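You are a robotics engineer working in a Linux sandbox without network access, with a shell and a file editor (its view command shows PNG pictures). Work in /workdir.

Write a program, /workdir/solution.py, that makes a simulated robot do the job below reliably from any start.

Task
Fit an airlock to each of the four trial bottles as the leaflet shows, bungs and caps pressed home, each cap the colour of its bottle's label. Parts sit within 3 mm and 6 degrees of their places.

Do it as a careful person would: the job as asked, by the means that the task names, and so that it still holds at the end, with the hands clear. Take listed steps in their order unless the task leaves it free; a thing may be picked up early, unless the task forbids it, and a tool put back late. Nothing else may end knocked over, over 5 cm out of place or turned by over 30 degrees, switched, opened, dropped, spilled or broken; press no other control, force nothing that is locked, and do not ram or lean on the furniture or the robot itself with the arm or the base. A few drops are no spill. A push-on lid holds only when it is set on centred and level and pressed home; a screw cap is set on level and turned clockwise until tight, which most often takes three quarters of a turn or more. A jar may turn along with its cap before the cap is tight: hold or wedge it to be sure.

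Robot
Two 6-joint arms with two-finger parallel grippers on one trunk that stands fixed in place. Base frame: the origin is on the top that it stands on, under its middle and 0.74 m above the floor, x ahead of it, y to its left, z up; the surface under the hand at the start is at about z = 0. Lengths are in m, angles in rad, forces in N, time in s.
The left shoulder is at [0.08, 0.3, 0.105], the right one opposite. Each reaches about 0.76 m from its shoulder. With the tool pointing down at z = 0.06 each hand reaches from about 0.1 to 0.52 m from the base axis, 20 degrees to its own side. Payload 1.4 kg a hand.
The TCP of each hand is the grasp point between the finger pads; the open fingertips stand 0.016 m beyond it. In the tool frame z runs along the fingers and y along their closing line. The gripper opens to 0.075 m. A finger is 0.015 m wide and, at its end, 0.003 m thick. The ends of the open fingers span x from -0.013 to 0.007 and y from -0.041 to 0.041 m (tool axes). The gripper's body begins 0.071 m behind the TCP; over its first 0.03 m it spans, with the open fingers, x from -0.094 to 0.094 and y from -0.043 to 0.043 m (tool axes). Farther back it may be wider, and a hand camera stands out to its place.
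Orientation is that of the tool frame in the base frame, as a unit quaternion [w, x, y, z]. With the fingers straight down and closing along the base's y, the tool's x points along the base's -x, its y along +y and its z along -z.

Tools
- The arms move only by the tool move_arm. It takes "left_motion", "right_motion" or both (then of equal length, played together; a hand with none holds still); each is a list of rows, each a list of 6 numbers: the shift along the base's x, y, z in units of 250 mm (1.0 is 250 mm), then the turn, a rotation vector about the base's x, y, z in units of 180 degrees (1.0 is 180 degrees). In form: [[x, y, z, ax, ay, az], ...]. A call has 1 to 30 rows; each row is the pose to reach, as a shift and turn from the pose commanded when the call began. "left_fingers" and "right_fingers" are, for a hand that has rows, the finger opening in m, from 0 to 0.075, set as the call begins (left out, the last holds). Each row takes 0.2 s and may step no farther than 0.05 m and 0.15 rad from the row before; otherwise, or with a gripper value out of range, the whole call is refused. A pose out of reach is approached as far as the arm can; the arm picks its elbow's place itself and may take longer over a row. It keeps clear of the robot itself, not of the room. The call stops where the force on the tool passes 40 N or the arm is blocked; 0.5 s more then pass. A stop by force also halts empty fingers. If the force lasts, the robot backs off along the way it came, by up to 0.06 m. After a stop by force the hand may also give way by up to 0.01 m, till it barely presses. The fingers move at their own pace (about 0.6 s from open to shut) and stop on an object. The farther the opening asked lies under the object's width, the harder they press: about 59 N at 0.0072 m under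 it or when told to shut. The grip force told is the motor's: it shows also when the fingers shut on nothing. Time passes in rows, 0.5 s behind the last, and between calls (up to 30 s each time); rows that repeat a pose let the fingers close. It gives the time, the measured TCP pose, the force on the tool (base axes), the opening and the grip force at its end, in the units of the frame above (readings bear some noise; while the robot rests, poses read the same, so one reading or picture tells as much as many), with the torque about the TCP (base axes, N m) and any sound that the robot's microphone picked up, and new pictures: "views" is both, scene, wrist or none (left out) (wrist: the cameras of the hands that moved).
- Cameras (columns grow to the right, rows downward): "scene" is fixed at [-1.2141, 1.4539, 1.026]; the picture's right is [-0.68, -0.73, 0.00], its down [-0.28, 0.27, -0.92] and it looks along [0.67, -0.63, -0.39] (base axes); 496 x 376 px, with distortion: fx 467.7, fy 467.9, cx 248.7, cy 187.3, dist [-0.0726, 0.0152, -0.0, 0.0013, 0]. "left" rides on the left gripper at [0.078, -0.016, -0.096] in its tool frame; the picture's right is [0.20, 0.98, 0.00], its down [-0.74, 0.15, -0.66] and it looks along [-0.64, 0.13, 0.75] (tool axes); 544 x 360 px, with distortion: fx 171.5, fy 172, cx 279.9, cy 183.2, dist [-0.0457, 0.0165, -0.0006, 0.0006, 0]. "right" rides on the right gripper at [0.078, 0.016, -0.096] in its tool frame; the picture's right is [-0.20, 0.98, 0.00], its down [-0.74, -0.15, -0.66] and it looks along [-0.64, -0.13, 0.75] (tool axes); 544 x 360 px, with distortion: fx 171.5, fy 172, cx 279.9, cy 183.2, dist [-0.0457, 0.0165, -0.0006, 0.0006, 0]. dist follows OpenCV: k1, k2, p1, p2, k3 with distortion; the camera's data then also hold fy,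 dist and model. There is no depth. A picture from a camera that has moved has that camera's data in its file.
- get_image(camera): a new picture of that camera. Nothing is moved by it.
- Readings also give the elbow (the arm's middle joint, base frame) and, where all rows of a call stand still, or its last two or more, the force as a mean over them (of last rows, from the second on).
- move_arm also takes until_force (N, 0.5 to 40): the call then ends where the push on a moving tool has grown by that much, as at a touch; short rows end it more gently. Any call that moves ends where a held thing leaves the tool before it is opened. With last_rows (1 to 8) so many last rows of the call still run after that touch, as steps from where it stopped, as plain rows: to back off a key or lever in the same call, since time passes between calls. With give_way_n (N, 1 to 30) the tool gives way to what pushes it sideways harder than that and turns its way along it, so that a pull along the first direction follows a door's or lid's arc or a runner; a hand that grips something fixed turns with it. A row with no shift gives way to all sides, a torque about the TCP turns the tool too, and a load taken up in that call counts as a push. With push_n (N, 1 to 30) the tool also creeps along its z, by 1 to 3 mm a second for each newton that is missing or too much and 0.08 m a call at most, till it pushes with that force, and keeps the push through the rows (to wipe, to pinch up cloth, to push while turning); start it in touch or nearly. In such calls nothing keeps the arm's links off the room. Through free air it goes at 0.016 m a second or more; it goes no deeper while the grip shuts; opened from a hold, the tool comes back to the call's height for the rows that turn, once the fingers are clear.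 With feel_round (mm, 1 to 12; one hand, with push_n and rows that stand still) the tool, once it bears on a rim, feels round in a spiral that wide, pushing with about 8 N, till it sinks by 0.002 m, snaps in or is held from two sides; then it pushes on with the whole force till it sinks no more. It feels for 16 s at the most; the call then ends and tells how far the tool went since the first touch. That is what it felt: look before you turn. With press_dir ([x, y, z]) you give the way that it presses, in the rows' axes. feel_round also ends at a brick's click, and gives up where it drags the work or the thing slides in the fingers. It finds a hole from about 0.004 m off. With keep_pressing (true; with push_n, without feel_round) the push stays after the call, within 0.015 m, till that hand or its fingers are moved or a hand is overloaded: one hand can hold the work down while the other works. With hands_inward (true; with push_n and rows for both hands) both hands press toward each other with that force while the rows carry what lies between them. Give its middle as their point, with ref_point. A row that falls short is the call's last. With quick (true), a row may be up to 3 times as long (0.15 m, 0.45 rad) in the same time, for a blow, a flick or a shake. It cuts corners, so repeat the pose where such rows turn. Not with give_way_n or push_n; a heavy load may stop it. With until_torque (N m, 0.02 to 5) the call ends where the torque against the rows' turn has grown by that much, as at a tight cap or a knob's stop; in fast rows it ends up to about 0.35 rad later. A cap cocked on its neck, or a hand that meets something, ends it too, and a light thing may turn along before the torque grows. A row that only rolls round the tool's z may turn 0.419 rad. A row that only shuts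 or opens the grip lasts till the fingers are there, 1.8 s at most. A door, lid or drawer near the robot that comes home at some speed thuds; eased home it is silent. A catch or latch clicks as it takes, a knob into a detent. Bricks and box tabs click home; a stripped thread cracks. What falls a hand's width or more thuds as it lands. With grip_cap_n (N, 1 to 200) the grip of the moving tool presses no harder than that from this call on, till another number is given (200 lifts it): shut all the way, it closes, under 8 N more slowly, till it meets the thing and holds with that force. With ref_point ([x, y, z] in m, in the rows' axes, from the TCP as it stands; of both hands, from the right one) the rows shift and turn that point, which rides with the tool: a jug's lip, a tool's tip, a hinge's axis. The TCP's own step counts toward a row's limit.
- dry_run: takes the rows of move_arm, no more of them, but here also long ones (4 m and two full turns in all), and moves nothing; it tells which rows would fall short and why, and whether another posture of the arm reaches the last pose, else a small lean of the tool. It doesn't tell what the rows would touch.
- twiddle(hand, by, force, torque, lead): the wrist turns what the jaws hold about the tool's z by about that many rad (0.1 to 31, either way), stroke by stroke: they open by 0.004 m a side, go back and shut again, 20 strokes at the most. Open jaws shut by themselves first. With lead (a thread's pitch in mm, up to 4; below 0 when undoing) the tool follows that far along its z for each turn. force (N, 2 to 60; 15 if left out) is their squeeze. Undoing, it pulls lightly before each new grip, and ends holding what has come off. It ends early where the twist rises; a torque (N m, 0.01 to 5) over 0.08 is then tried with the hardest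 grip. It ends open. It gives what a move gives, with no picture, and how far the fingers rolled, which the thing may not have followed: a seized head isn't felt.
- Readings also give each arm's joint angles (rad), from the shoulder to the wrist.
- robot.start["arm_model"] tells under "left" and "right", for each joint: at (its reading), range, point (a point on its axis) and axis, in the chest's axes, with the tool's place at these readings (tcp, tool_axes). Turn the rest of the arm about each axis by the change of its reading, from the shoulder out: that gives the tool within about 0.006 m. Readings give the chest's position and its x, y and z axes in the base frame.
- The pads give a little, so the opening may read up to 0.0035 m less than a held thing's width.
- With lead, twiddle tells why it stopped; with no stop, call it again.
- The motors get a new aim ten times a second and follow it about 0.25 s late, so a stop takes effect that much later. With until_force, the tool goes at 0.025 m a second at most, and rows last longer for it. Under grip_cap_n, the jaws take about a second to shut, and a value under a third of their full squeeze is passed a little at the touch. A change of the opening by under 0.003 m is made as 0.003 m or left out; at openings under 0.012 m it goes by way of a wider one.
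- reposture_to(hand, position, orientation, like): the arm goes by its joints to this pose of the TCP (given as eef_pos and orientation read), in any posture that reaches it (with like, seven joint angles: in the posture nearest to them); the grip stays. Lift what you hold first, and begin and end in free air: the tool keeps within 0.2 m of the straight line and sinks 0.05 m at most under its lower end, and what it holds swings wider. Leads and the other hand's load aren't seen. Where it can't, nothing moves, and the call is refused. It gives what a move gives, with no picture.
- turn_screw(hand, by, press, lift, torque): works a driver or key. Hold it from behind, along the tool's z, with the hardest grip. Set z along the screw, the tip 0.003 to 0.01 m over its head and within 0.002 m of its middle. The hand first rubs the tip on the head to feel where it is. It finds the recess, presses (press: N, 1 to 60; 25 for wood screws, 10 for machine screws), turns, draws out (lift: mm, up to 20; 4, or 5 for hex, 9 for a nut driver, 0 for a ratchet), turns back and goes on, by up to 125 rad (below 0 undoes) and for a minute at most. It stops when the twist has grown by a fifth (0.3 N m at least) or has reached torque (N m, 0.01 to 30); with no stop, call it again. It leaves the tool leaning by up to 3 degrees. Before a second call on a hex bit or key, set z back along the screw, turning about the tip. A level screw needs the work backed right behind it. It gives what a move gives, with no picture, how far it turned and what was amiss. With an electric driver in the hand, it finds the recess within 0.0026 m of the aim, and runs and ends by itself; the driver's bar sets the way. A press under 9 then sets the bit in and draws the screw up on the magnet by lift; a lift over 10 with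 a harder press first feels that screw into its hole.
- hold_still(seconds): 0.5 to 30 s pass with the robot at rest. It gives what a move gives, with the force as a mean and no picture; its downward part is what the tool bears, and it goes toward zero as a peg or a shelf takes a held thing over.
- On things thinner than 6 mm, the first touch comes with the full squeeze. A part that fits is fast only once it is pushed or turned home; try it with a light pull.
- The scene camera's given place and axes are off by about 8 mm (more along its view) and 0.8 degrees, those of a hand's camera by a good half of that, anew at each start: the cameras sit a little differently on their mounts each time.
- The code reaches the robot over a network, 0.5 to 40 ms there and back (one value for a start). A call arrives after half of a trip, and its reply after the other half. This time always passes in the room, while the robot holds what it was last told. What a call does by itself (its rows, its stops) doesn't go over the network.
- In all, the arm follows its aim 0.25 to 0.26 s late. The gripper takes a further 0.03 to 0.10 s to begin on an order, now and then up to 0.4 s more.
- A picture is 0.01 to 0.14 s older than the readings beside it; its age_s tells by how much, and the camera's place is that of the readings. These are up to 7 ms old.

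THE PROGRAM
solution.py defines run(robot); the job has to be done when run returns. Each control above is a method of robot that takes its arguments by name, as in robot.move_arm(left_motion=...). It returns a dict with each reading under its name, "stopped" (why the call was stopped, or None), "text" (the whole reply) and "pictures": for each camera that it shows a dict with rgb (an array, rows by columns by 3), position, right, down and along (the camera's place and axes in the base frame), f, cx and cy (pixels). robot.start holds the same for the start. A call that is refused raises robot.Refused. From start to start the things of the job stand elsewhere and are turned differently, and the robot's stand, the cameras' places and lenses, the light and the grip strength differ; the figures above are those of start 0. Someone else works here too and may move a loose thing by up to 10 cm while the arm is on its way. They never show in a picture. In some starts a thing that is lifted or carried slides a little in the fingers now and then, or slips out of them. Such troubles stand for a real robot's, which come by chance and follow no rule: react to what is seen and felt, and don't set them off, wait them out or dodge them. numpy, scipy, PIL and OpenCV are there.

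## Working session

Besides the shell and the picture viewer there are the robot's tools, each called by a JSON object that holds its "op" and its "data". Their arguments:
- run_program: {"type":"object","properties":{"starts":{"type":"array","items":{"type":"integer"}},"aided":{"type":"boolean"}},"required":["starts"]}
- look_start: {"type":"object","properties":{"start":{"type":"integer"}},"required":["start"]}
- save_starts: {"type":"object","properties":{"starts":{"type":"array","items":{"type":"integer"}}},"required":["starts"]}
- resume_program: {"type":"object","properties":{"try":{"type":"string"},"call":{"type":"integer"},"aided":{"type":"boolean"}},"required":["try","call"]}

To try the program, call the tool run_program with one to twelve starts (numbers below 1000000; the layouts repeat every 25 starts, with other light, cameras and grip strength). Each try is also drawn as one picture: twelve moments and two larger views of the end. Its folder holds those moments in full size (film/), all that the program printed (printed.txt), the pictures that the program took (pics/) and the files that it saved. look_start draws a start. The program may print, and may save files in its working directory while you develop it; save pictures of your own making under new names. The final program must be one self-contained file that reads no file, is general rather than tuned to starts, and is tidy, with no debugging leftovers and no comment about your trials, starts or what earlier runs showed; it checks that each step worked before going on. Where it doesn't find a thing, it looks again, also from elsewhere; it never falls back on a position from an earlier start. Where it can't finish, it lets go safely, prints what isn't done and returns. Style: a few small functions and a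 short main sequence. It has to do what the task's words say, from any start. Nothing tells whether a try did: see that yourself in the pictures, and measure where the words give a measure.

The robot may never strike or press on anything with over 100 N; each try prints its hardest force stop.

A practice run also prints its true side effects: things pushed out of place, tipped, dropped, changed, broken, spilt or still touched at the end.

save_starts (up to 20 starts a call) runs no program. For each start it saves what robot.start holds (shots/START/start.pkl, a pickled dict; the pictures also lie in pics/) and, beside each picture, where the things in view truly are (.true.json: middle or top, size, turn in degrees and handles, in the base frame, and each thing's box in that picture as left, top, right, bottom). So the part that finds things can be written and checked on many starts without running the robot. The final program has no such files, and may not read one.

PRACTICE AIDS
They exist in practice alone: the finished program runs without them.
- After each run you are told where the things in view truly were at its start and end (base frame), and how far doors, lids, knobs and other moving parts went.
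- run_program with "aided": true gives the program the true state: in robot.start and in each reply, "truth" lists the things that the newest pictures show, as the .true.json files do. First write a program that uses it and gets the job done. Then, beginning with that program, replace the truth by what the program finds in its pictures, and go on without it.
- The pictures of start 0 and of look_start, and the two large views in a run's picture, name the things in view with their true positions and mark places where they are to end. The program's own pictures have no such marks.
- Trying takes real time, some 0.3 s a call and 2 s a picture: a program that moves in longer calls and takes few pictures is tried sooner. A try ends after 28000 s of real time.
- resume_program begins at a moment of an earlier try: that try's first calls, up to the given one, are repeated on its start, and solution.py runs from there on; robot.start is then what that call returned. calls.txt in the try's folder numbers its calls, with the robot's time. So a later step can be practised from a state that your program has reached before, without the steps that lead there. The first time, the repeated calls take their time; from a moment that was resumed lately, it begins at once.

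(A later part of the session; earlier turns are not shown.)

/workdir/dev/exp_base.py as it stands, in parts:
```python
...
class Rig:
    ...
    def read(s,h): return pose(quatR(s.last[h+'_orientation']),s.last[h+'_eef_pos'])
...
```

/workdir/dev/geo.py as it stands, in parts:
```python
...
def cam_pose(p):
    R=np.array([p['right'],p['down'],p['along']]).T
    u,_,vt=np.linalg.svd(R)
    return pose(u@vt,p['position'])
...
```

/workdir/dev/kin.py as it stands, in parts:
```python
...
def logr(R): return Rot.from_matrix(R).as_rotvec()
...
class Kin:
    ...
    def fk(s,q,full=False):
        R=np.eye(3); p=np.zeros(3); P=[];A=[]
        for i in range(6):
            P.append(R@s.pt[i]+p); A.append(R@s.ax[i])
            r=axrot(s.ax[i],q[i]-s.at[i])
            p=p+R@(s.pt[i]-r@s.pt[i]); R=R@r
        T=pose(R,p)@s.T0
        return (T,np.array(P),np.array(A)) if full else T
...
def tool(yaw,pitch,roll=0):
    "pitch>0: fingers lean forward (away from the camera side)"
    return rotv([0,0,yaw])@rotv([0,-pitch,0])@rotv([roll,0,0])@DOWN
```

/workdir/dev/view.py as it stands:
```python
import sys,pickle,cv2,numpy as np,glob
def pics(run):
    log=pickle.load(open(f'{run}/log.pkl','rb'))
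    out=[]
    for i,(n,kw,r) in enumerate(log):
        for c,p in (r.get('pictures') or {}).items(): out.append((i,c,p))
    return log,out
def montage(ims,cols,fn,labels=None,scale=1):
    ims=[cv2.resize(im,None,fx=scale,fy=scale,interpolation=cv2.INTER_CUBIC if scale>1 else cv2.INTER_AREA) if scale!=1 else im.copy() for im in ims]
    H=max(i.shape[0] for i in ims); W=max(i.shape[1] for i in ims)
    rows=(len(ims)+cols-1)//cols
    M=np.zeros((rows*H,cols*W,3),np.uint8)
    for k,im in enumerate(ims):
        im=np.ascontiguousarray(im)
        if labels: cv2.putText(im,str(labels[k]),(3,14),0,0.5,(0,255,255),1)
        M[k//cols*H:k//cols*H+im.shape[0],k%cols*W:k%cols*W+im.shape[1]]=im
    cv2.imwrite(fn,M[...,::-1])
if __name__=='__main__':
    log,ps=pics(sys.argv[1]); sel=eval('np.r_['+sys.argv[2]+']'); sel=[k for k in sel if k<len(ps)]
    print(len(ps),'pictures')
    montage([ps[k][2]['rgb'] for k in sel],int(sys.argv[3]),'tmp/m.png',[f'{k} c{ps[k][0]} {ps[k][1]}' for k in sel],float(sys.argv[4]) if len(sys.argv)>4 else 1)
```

View /workdir/tmp/m.png

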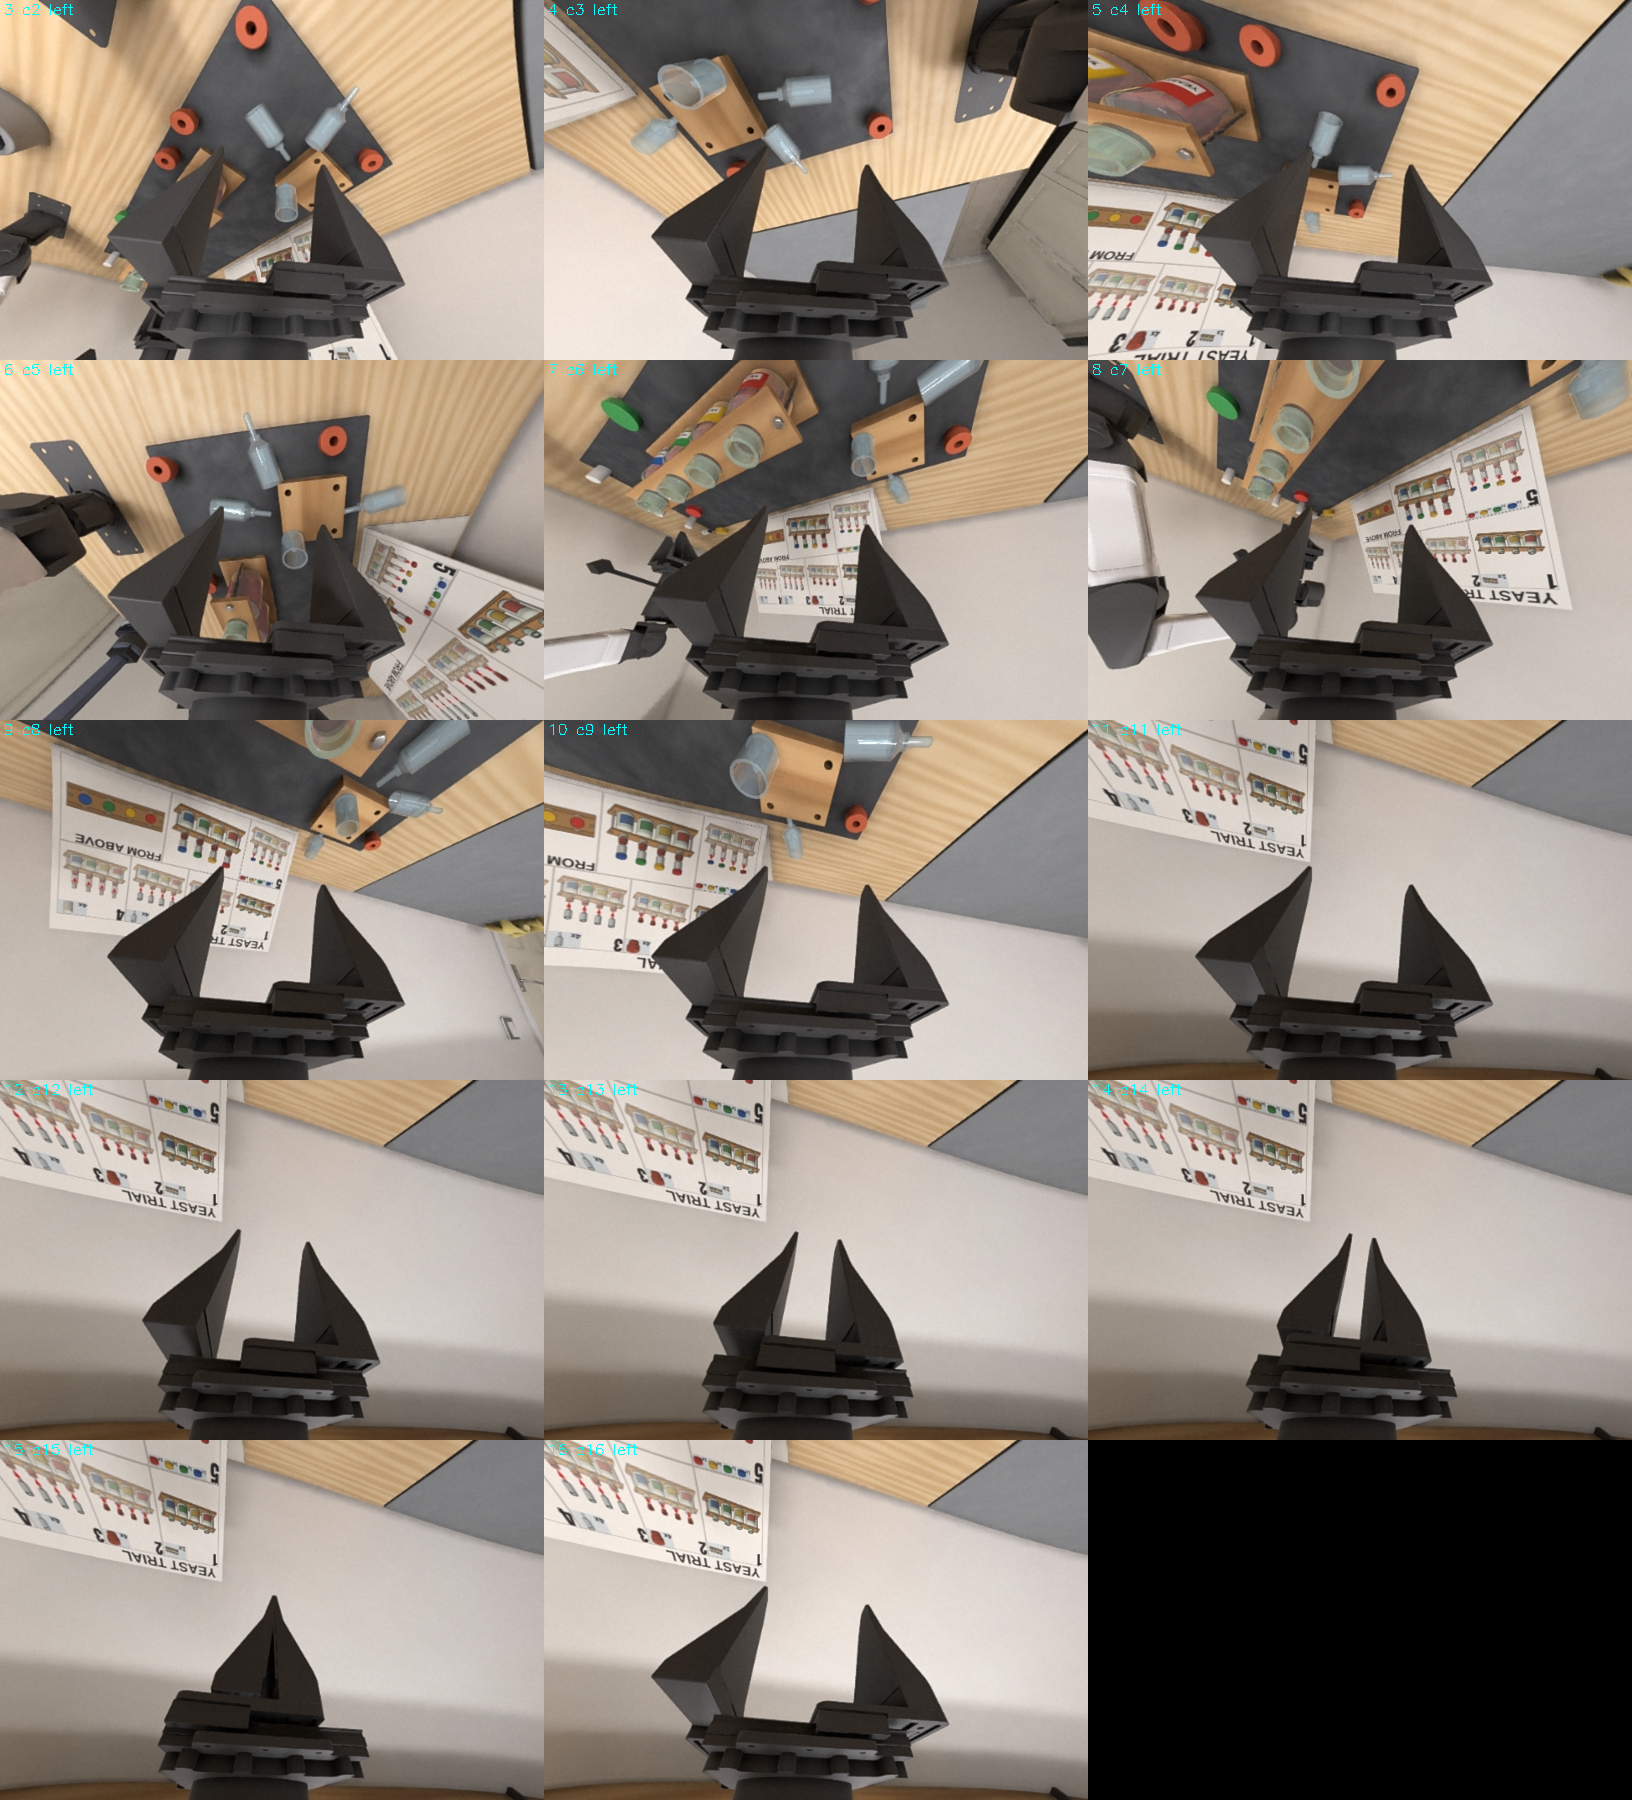

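```bash
cd /workdir; python3 dev/view.py runs/006_start2 31:43 3
```

```text
45 pictures
```

View /workdir/tmp/m.png

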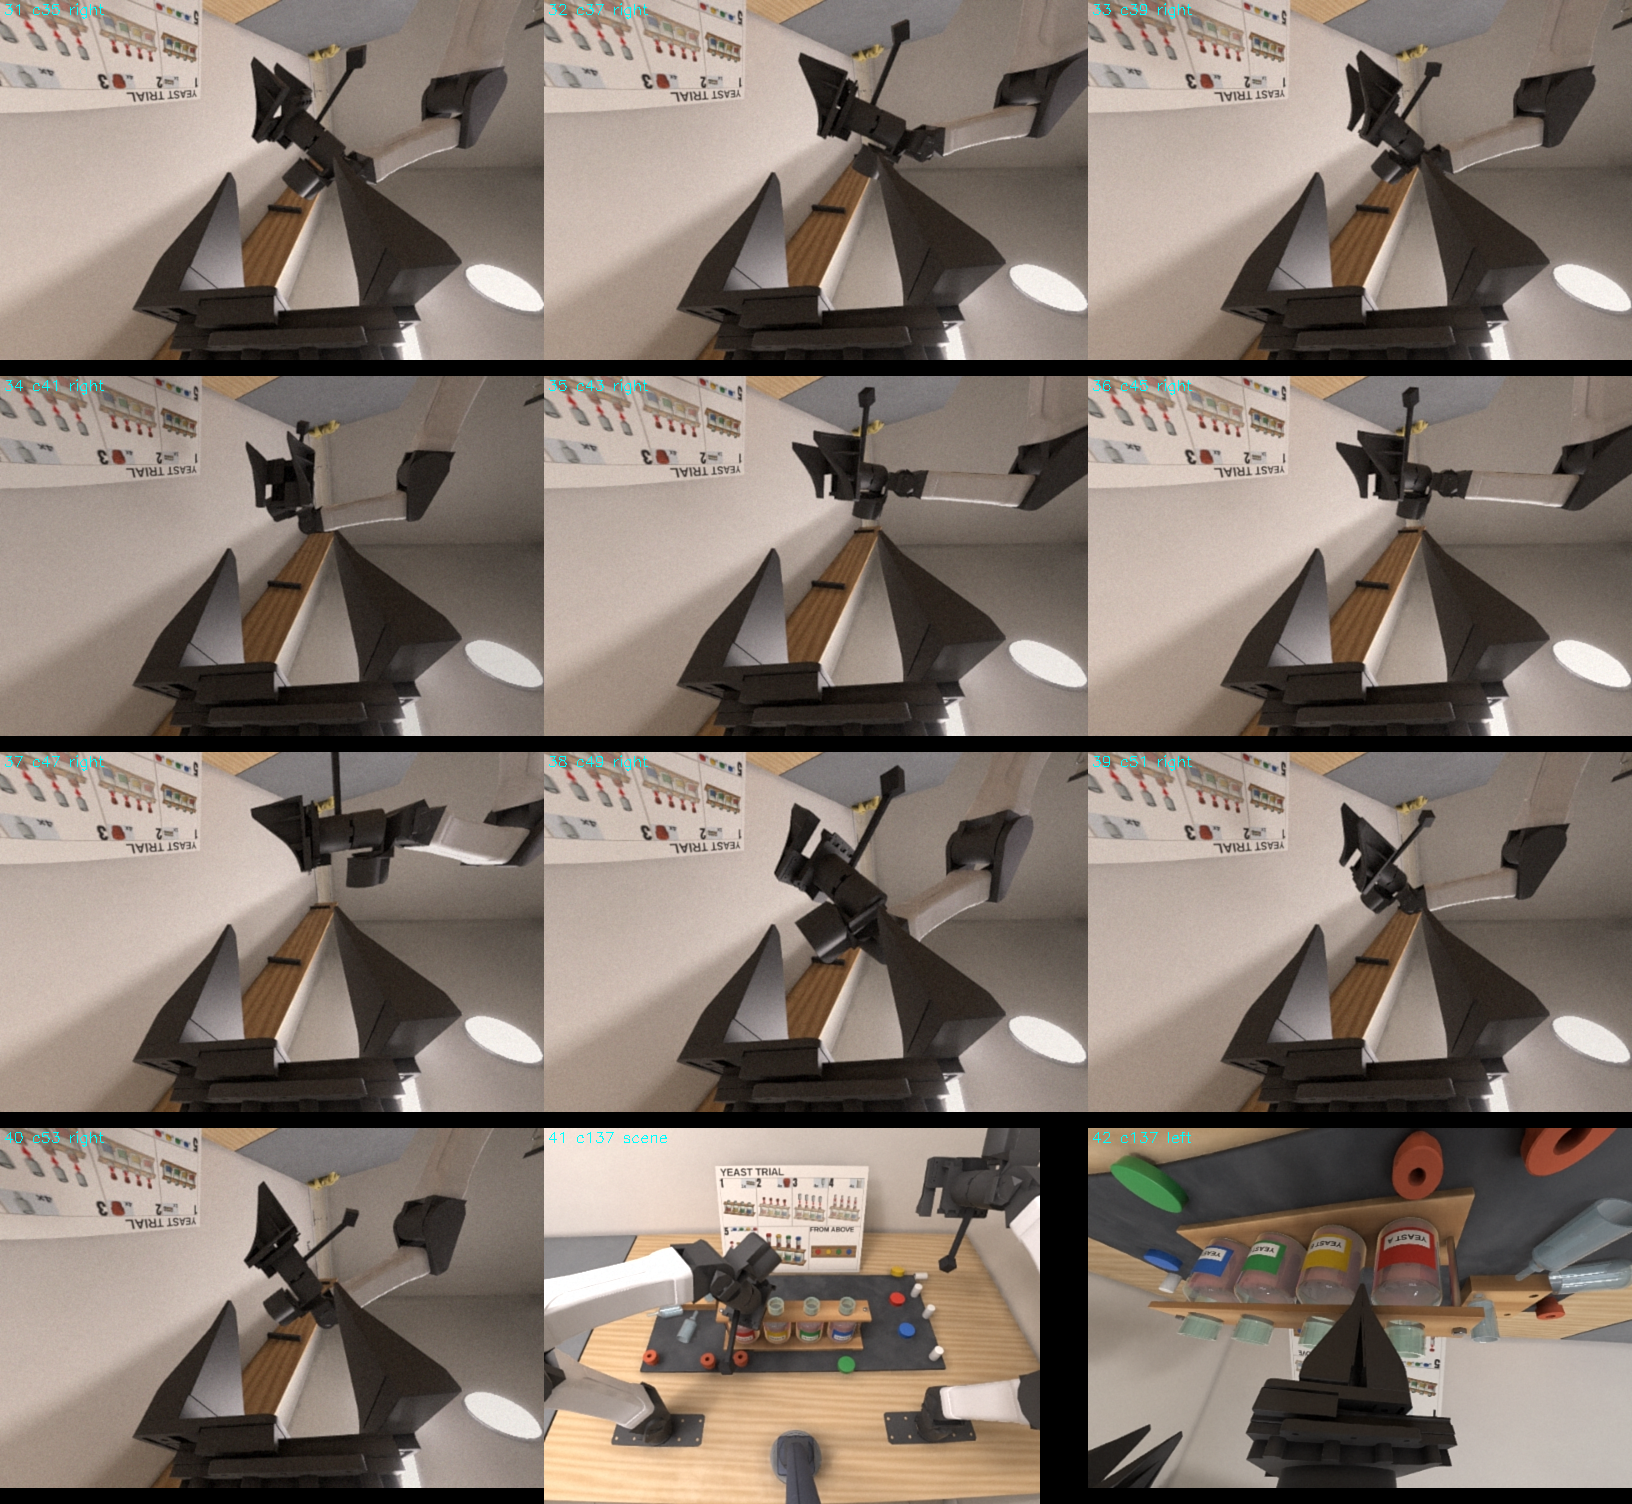

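```bash
mkdir -p /workdir/src; cd /workdir; cat > tmp/t.py <<'E'
import sys,pickle,glob; sys.path.insert(0,'dev')
import numpy as np
from kin import *
from geo import cam_pose
np.set_printoptions(precision=5,suppress=True,linewidth=170)
log=pickle.load(open('runs/006_start2/log.pkl','rb'))
r=log[3][2]; print({k:v for k,v in r.items() if k not in('pictures','truth','text')}); print({k:v for k,v in r['pictures']['left'].items() if k!='rgb'}); print(r['text'][:900])
out=[]
for s in list(range(12))+[50]:
    st=pickle.load(open(f'shots/{s}/start.pkl','rb'))
    for h in('left','right'):
        k=Kin(st['arm_model'][h],st['chest position'])
        T,P,A=k.fk(np.array([0,0,0,0,np.pi/2,0]),True)
        M=np.linalg.inv(k.T0)@cam_pose(st['pictures'][h])
        p=st['pictures'][h]
        print(s,h,M[:3,3],np.degrees(logr(M[:3,:3])).round(2),p['f'],p['cx'],p['cy'],p['dist'][:2],p['rgb'].shape)
        out.append(np.r_[P.ravel()*np.tile([1,1 if h=='left' else -1,1],6),T[:3,3]*[1,1 if h=='left' else -1,1],logr(T[:3,:3]),A.ravel()])
print(np.mean(out,0).reshape(-1,3)); print(np.std(out,0).max())
E
python3 tmp/t.py
```

```text
{'stopped': None, 'time': 8.2, 'left_eef_pos': [0.3, 0.2996, 0.1695], 'left_orientation': [0.0, -0.496, 0.868, 0.001], 'left_wrist_force': [-0.5, -0.2, -0.3], 'left_torque': [0.0, 0.02, 0.01], 'left_gripper_width': 0.075, 'left_gripper_force': 0.1, 'left_joint angles': [-0.14, -0.014, 0.0, 1.663, 1.494, 1.574, 0.899], 'left_elbow': [0.0759, 0.3019, 0.369], 'right_eef_pos': [0.3968, -0.2968, 0.1222], 'right_orientation': [-0.013, 0.0, 1.0, 0.002], 'right_wrist_force': [-0.1, 0.4, 0.7], 'right_torque': [0.0, 0.0, 0.0], 'right_gripper_width': 0.075, 'right_gripper_force': 0.1, 'right_joint angles': [0.007, 0.452, 0.0, 1.285, 1.431, 1.567, 0.007], 'right_elbow':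 [0.1949, -0.2989, 0.342], "left joints allow a turn about the tool's z of": [3.142, -1.047], 'chest position': [-0.0, 0.0001, 0.1051], 'chest axes': [[1.0, 0.0, 0.0], [0.0, 1.0, 0.0], [0.0, 0.0, 1.0]], 'head pan, tilt': [-0.012, 0.953]}
{'position': array([0.2736, 0.2233, 0.2662]), 'right': array([-0.9471,  0.3209,  0.0017]), 'down': array([0.2425, 0.7122, 0.6589]), 'along': array([ 0.2103,  0.6244, -0.7523]), 'f': 171.5, 'cx': 279.9, 'cy': 183.2, 'fy': 172.0, 'dist': array([-0.0457,  0.0165, -0.0006,  0.0006,  0.    ]), 'model': 'radial', 'age_s': 0.026}
time: 8.2
left_eef_pos: [0.3, 0.2996, 0.1695]
left_orientation: [0.0, -0.496, 0.868, 0.001]
left_wrist_force: [-0.5, -0.2, -0.3]
left_torque: [0.0, 0.02, 0.01]
left_gripper_width: 0.075
left_gripper_force: 0.1
left_joint angles: [-0.14, -0.014, 0.0, 1.663, 1.494, 1.574, 0.899]
left_elbow: [0.0759, 0.3019, 0.369]
right_eef_pos: [0.3968, -0.2968, 0.1222]
right_orientation: [-0.013, 0.0, 1.0, 0.002]
right_wrist_force: [-0.1, 0.4, 0.7]
right_torque: [0.0, 0.0, 0.0]
right_gripper_width: 0.075
right_gripper_force: 0.1
right_joint angles: [0.007, 0.452, 0.0, 1.285, 1.431, 1.567, 0.007]
right_elbow: [0.1949, -0.2989, 0.342]
left joints allow a turn about the tool's z of: [3.142, -1.047]
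chest position: [-0.0, 0.0001, 0.1051]
chest axes: [[1.0, 0.0, 0.0], [0.0, 1.0, 0.0], [0.0, 0.0, 1.0]]
head pan, tilt: [-0.012, 0.953]
0 left [ 0.07888 -0.01697 -0.09671] [-34.36 -27.95  74.64] 171.5 279.9 183.2 [-0.0457  0.0165] (360, 544, 3)
0 right [ 0.07888  0.01601 -0.09594] [-29.52 -36.24  96.75] 171.5 279.9 183.2 [-0.0457  0.0165] (360, 544, 3)
1 left [ 0.07794 -0.01603 -0.09673] [-34.3  -28.07  74.66] 171.5 279.9 183.2 [-0.0457  0.0165] (360, 544, 3)
1 right [ 0.07789  0.01614 -0.09625] [-29.5  -36.38  96.75] 171.5 279.9 183.2 [-0.0457  0.0165] (360, 544, 3)
2 left [ 0.07865 -0.01694 -0.09657] [-34.38 -27.95  74.63] 171.5 279.9 183.2 [-0.0457  0.0165] (360, 544, 3)
2 right [ 0.07861  0.01622 -0.09625] [-29.5  -36.23  96.77] 171.5 279.9 183.2 [-0.0457  0.0165] (360, 544, 3)
3 left [ 0.07697 -0.01588 -0.09597] [-34.37 -28.05  74.61] 171.5 279.9 183.2 [-0.0457  0.0165] (360, 544, 3)
3 right [ 0.07791  0.01586 -0.09607] [-29.52 -36.34  96.73] 171.5 279.9 183.2 [-0.0457  0.0165] (360, 544, 3)
4 left [ 0.07816 -0.01726 -0.09664] [-34.35 -27.94  74.67] 171.5 279.9 183.2 [-0.0457  0.0165] (360, 544, 3)
4 right [ 0.07833  0.01577 -0.09609] [-29.52 -36.21  96.81] 171.5 279.9 183.2 [-0.0457  0.0165] (360, 544, 3)
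5 left [ 0.07832 -0.01704 -0.09671] [-34.33 -27.88  74.61] 171.5 279.9 183.2 [-0.0457  0.0165] (360, 544, 3)
5 right [ 0.07886  0.01591 -0.09637] [-29.48 -36.18  96.72] 171.5 279.9 183.2 [-0.0457  0.0165] (360, 544, 3)
6 left [ 0.07919 -0.01633 -0.09667] [-34.25 -27.97  74.65] 171.5 279.9 183.2 [-0.0457  0.0165] (360, 544, 3)
6 right [ 0.07865  0.01671 -0.09615] [-29.41 -36.27  96.75] 171.5 279.9 183.2 [-0.0457  0.0165] (360, 544, 3)
7 left [ 0.07895 -0.01615 -0.09686] [-34.34 -27.93  74.6 ] 171.5 279.9 183.2 [-0.0457  0.0165] (360, 544, 3)
7 right [ 0.07865  0.01647 -0.09625] [-29.51 -36.22  96.72] 171.5 279.9 183.2 [-0.0457  0.0165] (360, 544, 3)
8 left [ 0.07892 -0.016   -0.09678] [-34.36 -27.94  74.68] 171.5 279.9 183.2 [-0.0457  0.0165] (360, 544, 3)
8 right [ 0.07855  0.01654 -0.09645] [-29.5  -36.22  96.8 ] 171.5 279.9 183.2 [-0.0457  0.0165] (360, 544, 3)
9 left [ 0.07772 -0.01651 -0.09686] [-34.33 -27.92  74.73] 171.5 279.9 183.2 [-0.0457  0.0165] (360, 544, 3)
9 right [ 0.07844  0.01594 -0.09632] [-29.45 -36.18  96.88] 171.5 279.9 183.2 [-0.0457  0.0165] (360, 544, 3)
10 left [ 0.07885 -0.01687 -0.09681] [-34.28 -28.    74.73] 171.5 279.9 183.2 [-0.0457  0.0165] (360, 544, 3)
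10 right [ 0.07887  0.01644 -0.0961 ] [-29.44 -36.29  96.85] 171.5 279.9 183.2 [-0.0457  0.0165] (360, 544, 3)
11 left [ 0.07766 -0.01693 -0.09687] [-34.34 -27.93  74.7 ] 171.5 279.9 183.2 [-0.0457  0.0165] (360, 544, 3)
11 right [ 0.07806  0.01584 -0.09612] [-29.49 -36.23  96.83] 171.5 279.9 183.2 [-0.0457  0.0165] (360, 544, 3)
50 left [ 0.07811 -0.01556 -0.09688] [-34.34 -27.98  74.81] 171.5 279.9 183.2 [-0.0457  0.0165] (360, 544, 3)
50 right [ 0.07791  0.01628 -0.09603] [-29.49 -36.28  96.92] 171.5 279.9 183.2 [-0.0457  0.0165] (360, 544, 3)
[[ 0.05999  0.3      0.0641 ]
 [ 0.07999  0.29994  0.105  ]
 [ 0.07997  0.29996  0.36903]
 [ 0.01996  0.29997  0.61404]
 [-0.01954  0.29999  0.68804]
 [ 0.01997  0.30001  0.72333]
 [ 0.06396  0.3      0.85434]
 [ 0.00001 -0.00001  0.00003]
 [ 0.       0.       0.     ]
 [-0.00001  1.       0.     ]
 [-0.00001  1.      -0.     ]
 [-0.00001  1.      -0.     ]
 [-0.       0.00001  0.     ]
 [ 0.00001  0.00001 -0.     ]]
1.0
```

```bash
cd /workdir; cat > src/a_geometry.py <<'E'
import cv2
import numpy as np
from scipy.spatial.transform import Rotation

# ---------------------------------------------------------------------------- geometry

UP = np.array([0.0, 0.0, 1.0])


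def length(v):
    return np.linalg.norm(v, axis=-1)


def unit(v):
    return v / (length(v)[..., None] + 1e-12)


def dot(a, b):
    return np.sum(a * b, axis=-1)


def turn(vector):
    """Rotation matrices of rotation vectors."""
    vector = np.asarray(vector, float)
    return Rotation.from_rotvec(vector.reshape(-1, 3)).as_matrix().reshape(vector.shape + (3,))


def turn_vector(rotation):
    return Rotation.from_matrix(rotation.reshape(-1, 3, 3)).as_rotvec().reshape(rotation.shape[:-1])


def frame(place, rotation=np.eye(3)):
    """Poses as 4 x 4 matrices. Like all helpers here, it also takes stacks."""
    place = np.asarray(place, float)
    pose = np.zeros(np.broadcast_shapes(place.shape[:-1], rotation.shape[:-2]) + (4, 4))
    pose[..., :3, :3], pose[..., :3, 3], pose[..., 3, 3] = rotation, place, 1
    return pose


def frame_along(place, axis):
    """A pose whose z is the given axis."""
    axis = unit(np.asarray(axis, float))
    x = unit(np.cross(np.where(np.abs(axis[..., 1:2]) < 0.8, [0, 1, 0], [1, 0, 0]), axis))
    return frame(place, np.stack([x, np.cross(axis, x), axis], -1))


def inverse(pose):
    return np.linalg.inv(pose)


def carry(pose, points):
    return points @ pose[..., :3, :3].swapaxes(-1, -2) + pose[..., None, :3, 3]


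def nudged(pose, step):
    """The pose shifted by step[:3] and turned about its own origin by step[3:], in outer axes."""
    step = np.asarray(step, float)
    return frame(pose[..., :3, 3] + step[..., :3], turn(step[..., 3:]) @ pose[..., :3, :3])


def shifted(pose, by):
    return frame(pose[..., :3, 3] + by, pose[..., :3, :3])


def step_between(a, b):
    """The step that nudges pose a to pose b."""
    rotation = b[..., :3, :3] @ a[..., :3, :3].swapaxes(-1, -2)
    return np.concatenate([b[..., :3, 3] - a[..., :3, 3], turn_vector(rotation)], -1)


def hand_rotation(yaw, pitch):
    """Fingers down, then leant forward by pitch, then swung about the vertical by yaw."""
    yaw, pitch = np.asarray(yaw, float)[..., None], np.asarray(pitch, float)[..., None]
    return turn(yaw * UP) @ turn((np.pi - pitch) * [0, 1, 0])


# ---------------------------------------------------------------------------- an arm's links

LINKS = np.array([[0, 0, 0], [0.02, 0, 0.105], [0, 0, 0.264], [-0.06, 0, 0.245], [0, 0, 0.074], [0, 0, 0]])
AXES = np.array([[0, 0, 1], [0, 1, 0], [0, 1, 0], [0, 1, 0], [1, 0, 0], [0, 0, 1]])
TOOL = np.array([0.044, 0, 0.1663])
JOINT_LOW = np.array([-2.2, -1.535, 0.035, -1.535, -1.535, -2.059])
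JOINT_HIGH = np.array([2.2, 2.059, 3.054, 1.535, 1.535, 2.059])


def link_frames(joints):
    """The frames of the six links and of the tool, seen from the arm's foot."""
    frames, pose = [], np.eye(4)
    for i in range(6):
        pose = pose @ frame(LINKS[i], turn(joints[..., i, None] * AXES[i]))
        frames.append(pose)
    return np.stack(frames + [pose @ frame(TOOL)], -3)


def tool_at(joints):
    return link_frames(joints)[..., 6, :, :]


def joints_for(tool):
    """The elbow-up joint angles for tool poses seen from the arm's foot; nan beyond its reach."""
    rotation = tool[..., :3, :3]
    wrist = tool[..., :3, 3] - rotation @ TOOL
    heading = np.arctan2(wrist[..., 1], wrist[..., 0])
    local = turn(-heading[..., None] * UP) @ rotation
    pitch = np.arctan2(local[..., 0, 2], local[..., 2, 2]) % (2 * np.pi)
    side = -np.arcsin(np.clip(local[..., 1, 2], -1, 1))
    roll = np.arctan2(local[..., 1, 0], local[..., 1, 1])
    out = length(wrist[..., :2]) - LINKS[4, 2] * np.sin(pitch) - LINKS[1, 0]
    up = wrist[..., 2] - LINKS[4, 2] * np.cos(pitch) - LINKS[1, 2]
    upper, fore = length(LINKS[2:4])
    cosine = (out ** 2 + up ** 2 - upper ** 2 - fore ** 2) / (2 * upper * fore)
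    bend = np.arccos(np.where(np.abs(cosine) < 0.98, cosine, np.nan))
    shoulder = np.arctan2(out, up) - np.arctan2(fore * np.sin(bend), upper + fore * np.cos(bend))
    elbow = bend - np.arctan2(LINKS[3, 0], LINKS[3, 2])
    return np.stack([heading, shoulder, elbow, pitch - shoulder - elbow, side, roll], -1)
E
cat > tmp/t.py <<'E'
import sys,pickle,glob
exec(open('src/a_geometry.py').read())
np.set_printoptions(precision=4,suppress=True,linewidth=170)
log=pickle.load(open('runs/005_start1/log.pkl','rb'))
for h,s in(('left',1),('right',-1)):
    E=[];M=[]
    for n,kw,r in log:
        if h+'_eef_pos' not in r: continue
        T=frame(np.array(r[h+'_eef_pos'])-[.06,.3*s,0],Rotation.from_quat(np.roll(r[h+'_orientation'],-1)).as_matrix())
        q=joints_for(T); assert np.allclose(tool_at(q),T,atol=1e-6)
        j=np.array(r[h+'_joint angles'])[[0,1,3,4,5,6]]-[0,0,0,0,np.pi/2,0]
        E.append(j*[-s,1,1,1,-s,-s]-q)
        p=(r.get('pictures') or {}).get(h)
        if p is not None:
            C=frame(p['position']-[.06,.3*s,0],np.array([p['right'],p['down'],p['along']]).T); m=inverse(T)@C; M.append(np.r_[m[:3,3],turn_vector(m[:3,:3])])
    print(np.mean(E,0),np.std(E,0)); print(M[0],np.mean(M,0),np.std(M,0),len(M))
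print(hand_rotation(0,0).round(2),hand_rotation(0,.5).round(2))
E
python3 tmp/t.py; python3 - <<'E'
import sys; sys.path.insert(0,'/workdir/dev')
from view import *
ims=[pickle.load(open(f'/workdir/shots/{s}/start.pkl','rb'))['pictures'][h]['rgb'] for s in range(25) for h in (['left'] if s%2 else ['right'])]
montage(ims,5,'/workdir/tmp/m.png',list(range(25)),0.65)
E
```

```text
[-0.0003  0.0006 -0.0007  0.0006 -0.0006 -0.0005] [0.0009 0.0011 0.0014 0.001  0.0011 0.0013]
[ 0.0778 -0.0162 -0.0966 -0.5985 -0.4891  1.3031] [ 0.078  -0.0159 -0.0967 -0.5994 -0.489   1.3031] [0.0003 0.0004 0.0002 0.0019 0.0012 0.0011] 43
[ 0.     -0.0005  0.0009 -0.0003  0.0003  0.0006] [0.0007 0.0012 0.0013 0.0012 0.0012 0.001 ]
[ 0.0778  0.0163 -0.0963 -0.5143 -0.6361  1.6882] [ 0.0781  0.0161 -0.0962 -0.515  -0.6333  1.6885] [0.0002 0.0003 0.0002 0.0019 0.0012 0.001 ] 43
[[-1.  0.  0.]
 [ 0.  1.  0.]
 [-0.  0. -1.]] [[-0.88  0.    0.48]
 [ 0.    1.    0.  ]
 [-0.48  0.   -0.88]]
```

View /workdir/tmp/m.png

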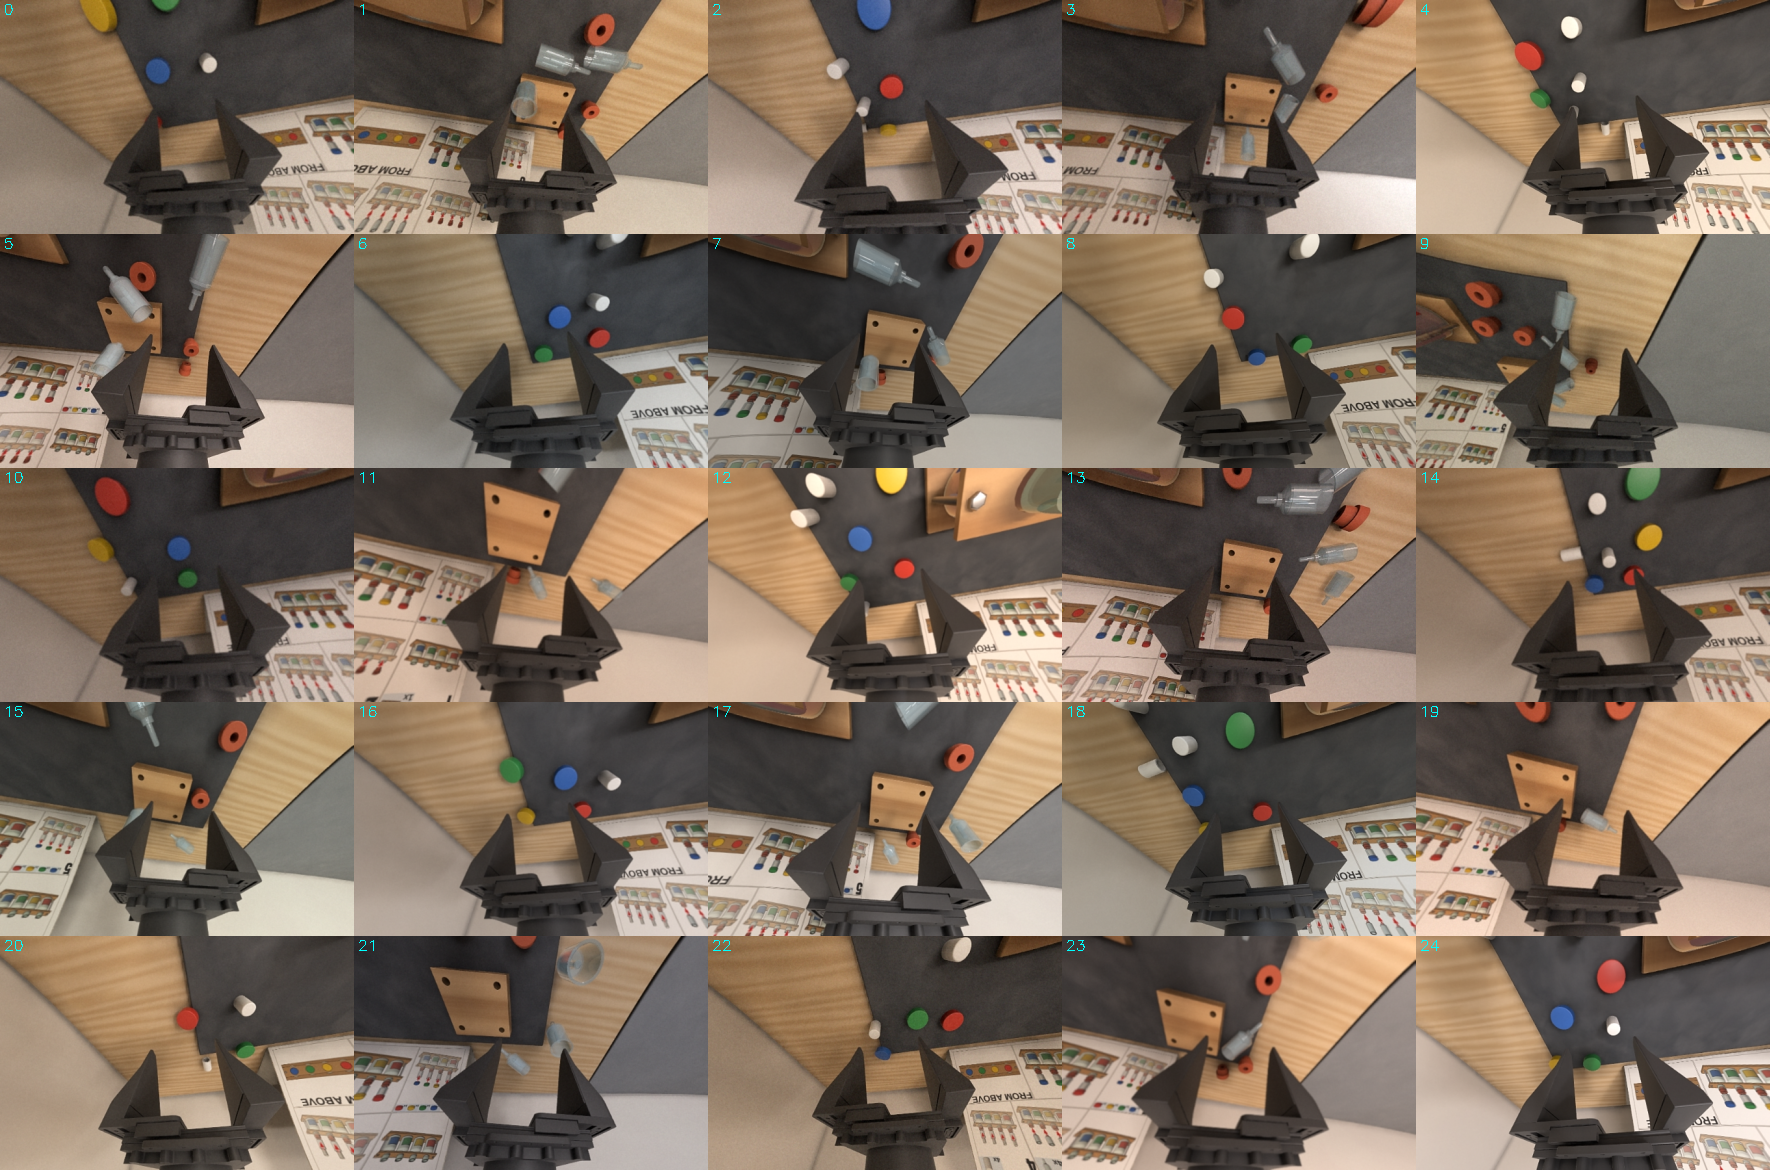

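```bash
cd /workdir; cat > tmp/t.py <<'E'
import sys,pickle,glob
exec(open('src/a_geometry.py').read())
np.set_printoptions(precision=2,suppress=True,linewidth=170)
for run in ['005_start1','005_start10']:
  log=pickle.load(open(f'runs/{run}/log.pkl','rb'))
  for h,s in(('left',1),('right',-1)):
    A=[];B=[];C=[]
    for n,kw,r in log:
        p=(r.get('pictures') or {}).get(h)
        if h+'_eef_pos' not in r or p is None: continue
        A.append(frame(np.array(r[h+'_eef_pos'])-[.06,.3*s,0],Rotation.from_quat(np.roll(r[h+'_orientation'],-1)).as_matrix()))
        B.append(tool_at((np.array(r[h+'_joint angles'])[[0,1,3,4,5,6]]-[0,0,0,0,np.pi/2,0])*[-s,1,1,1,-s,-s]))
        C.append(frame(p['position']-[.06,.3*s,0],np.array([p['right'],p['down'],p['along']]).T))
    A,B,C=map(np.array,(A,B,C)); M=inverse(A)@C; M=frame(M[:,:3,3].mean(0),Rotation.from_matrix(M[:,:3,:3]).mean().as_matrix()); C=C@inverse(M)
    sc=np.r_[[1000]*3,[57.3]*3]
    print(run,h,'eef-joint',step_between(A,B).std(0)*sc,'eef-cam',step_between(A,C).std(0)*sc,'joint-cam',step_between(B,C).std(0)*sc)
log=pickle.load(open('runs/006_start2/log.pkl','rb'))
for n,kw,r in log[10:17]+log[56:63]:
    if 'left_eef_pos' in r: print(n,r['left_eef_pos'],r['left_orientation'],r['left_joint angles'],r['pictures']['left']['position'].tolist() if r.get('pictures') else '')
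E
python3 tmp/t.py
```

```text
005_start1 left eef-joint [0.19 0.19 0.24 0.06 0.07 0.07] eef-cam [0.24 0.28 0.23 0.07 0.06 0.06] joint-cam [0.29 0.32 0.28 0.06 0.06 0.04]
005_start1 right eef-joint [0.21 0.2  0.28 0.06 0.07 0.06] eef-cam [0.21 0.2  0.22 0.05 0.06 0.06] joint-cam [0.31 0.21 0.29 0.05 0.07 0.04]
005_start10 left eef-joint [0.22 0.21 0.23 0.05 0.07 0.07] eef-cam [0.41 0.29 0.18 0.03 0.06 0.05] joint-cam [0.45 0.33 0.31 0.04 0.06 0.04]
005_start10 right eef-joint [0.21 0.21 0.24 0.06 0.07 0.06] eef-cam [0.16 0.28 0.19 0.04 0.05 0.05] joint-cam [0.2  0.33 0.29 0.04 0.06 0.05]
move_arm [0.4193, 0.2997, 0.3001] [0.498, 0.002, 0.867, 0.001] [0.002, -0.295, 0.0, 1.691, 0.703, 1.574, -0.003] 
move_arm [0.4193, 0.2998, 0.3] [0.498, 0.002, 0.867, 0.001] [0.002, -0.295, 0.0, 1.691, 0.703, 1.574, -0.003] [0.2962, 0.2832, 0.2814]
move_arm [0.42, 0.3, 0.3002] [0.499, 0.002, 0.866, 0.002] [0.002, -0.297, 0.0, 1.695, 0.698, 1.574, -0.003] [0.2966, 0.2835, 0.2812]
move_arm [0.4199, 0.2997, 0.3] [0.498, 0.002, 0.867, 0.002] [0.003, -0.295, 0.0, 1.695, 0.7, 1.574, -0.003] [0.2964, 0.2833, 0.2812]
move_arm [0.4199, 0.2999, 0.3] [0.498, 0.002, 0.867, 0.002] [0.002, -0.295, 0.0, 1.695, 0.7, 1.574, -0.003] [0.2965, 0.2835, 0.2812]
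move_arm [0.4199, 0.2997, 0.3001] [0.498, 0.002, 0.867, 0.002] [0.003, -0.295, 0.0, 1.693, 0.7, 1.574, -0.003] [0.2965, 0.2833, 0.2812]
move_arm [0.4199, 0.3, 0.3002] [0.498, 0.002, 0.867, 0.002] [0.002, -0.295, 0.0, 1.693, 0.7, 1.573, -0.005] [0.2965, 0.2836, 0.2813]
move_arm [0.2968, 0.1207, 0.2196] [0.359, 0.313, 0.87, -0.127] [0.635, -0.396, 0.0, 1.915, 0.845, 1.534, -0.042] 
move_arm [0.2968, 0.1207, 0.2196] [0.359, 0.313, 0.87, -0.127] [0.635, -0.396, 0.0, 1.915, 0.845, 1.534, -0.042] 
move_arm [0.2968, 0.1207, 0.2195] [0.359, 0.313, 0.87, -0.127] [0.635, -0.396, 0.0, 1.915, 0.845, 1.534, -0.042] 
move_arm [0.2968, 0.1206, 0.2195] [0.359, 0.313, 0.87, -0.127] [0.635, -0.396, 0.0, 1.915, 0.845, 1.534, -0.042] 
hold_still [0.2967, 0.1206, 0.2194] [0.358, 0.313, 0.871, -0.127] [0.635, -0.396, 0.0, 1.915, 0.845, 1.534, -0.042] 
move_arm [0.2954, 0.1214, 0.2192] [0.358, 0.315, 0.87, -0.127] [0.634, -0.403, 0.0, 1.92, 0.845, 1.531, -0.045] 
move_arm [0.2951, 0.1218, 0.2192] [0.358, 0.315, 0.869, -0.128] [0.632, -0.405, 0.0, 1.922, 0.845, 1.529, -0.047] 
```

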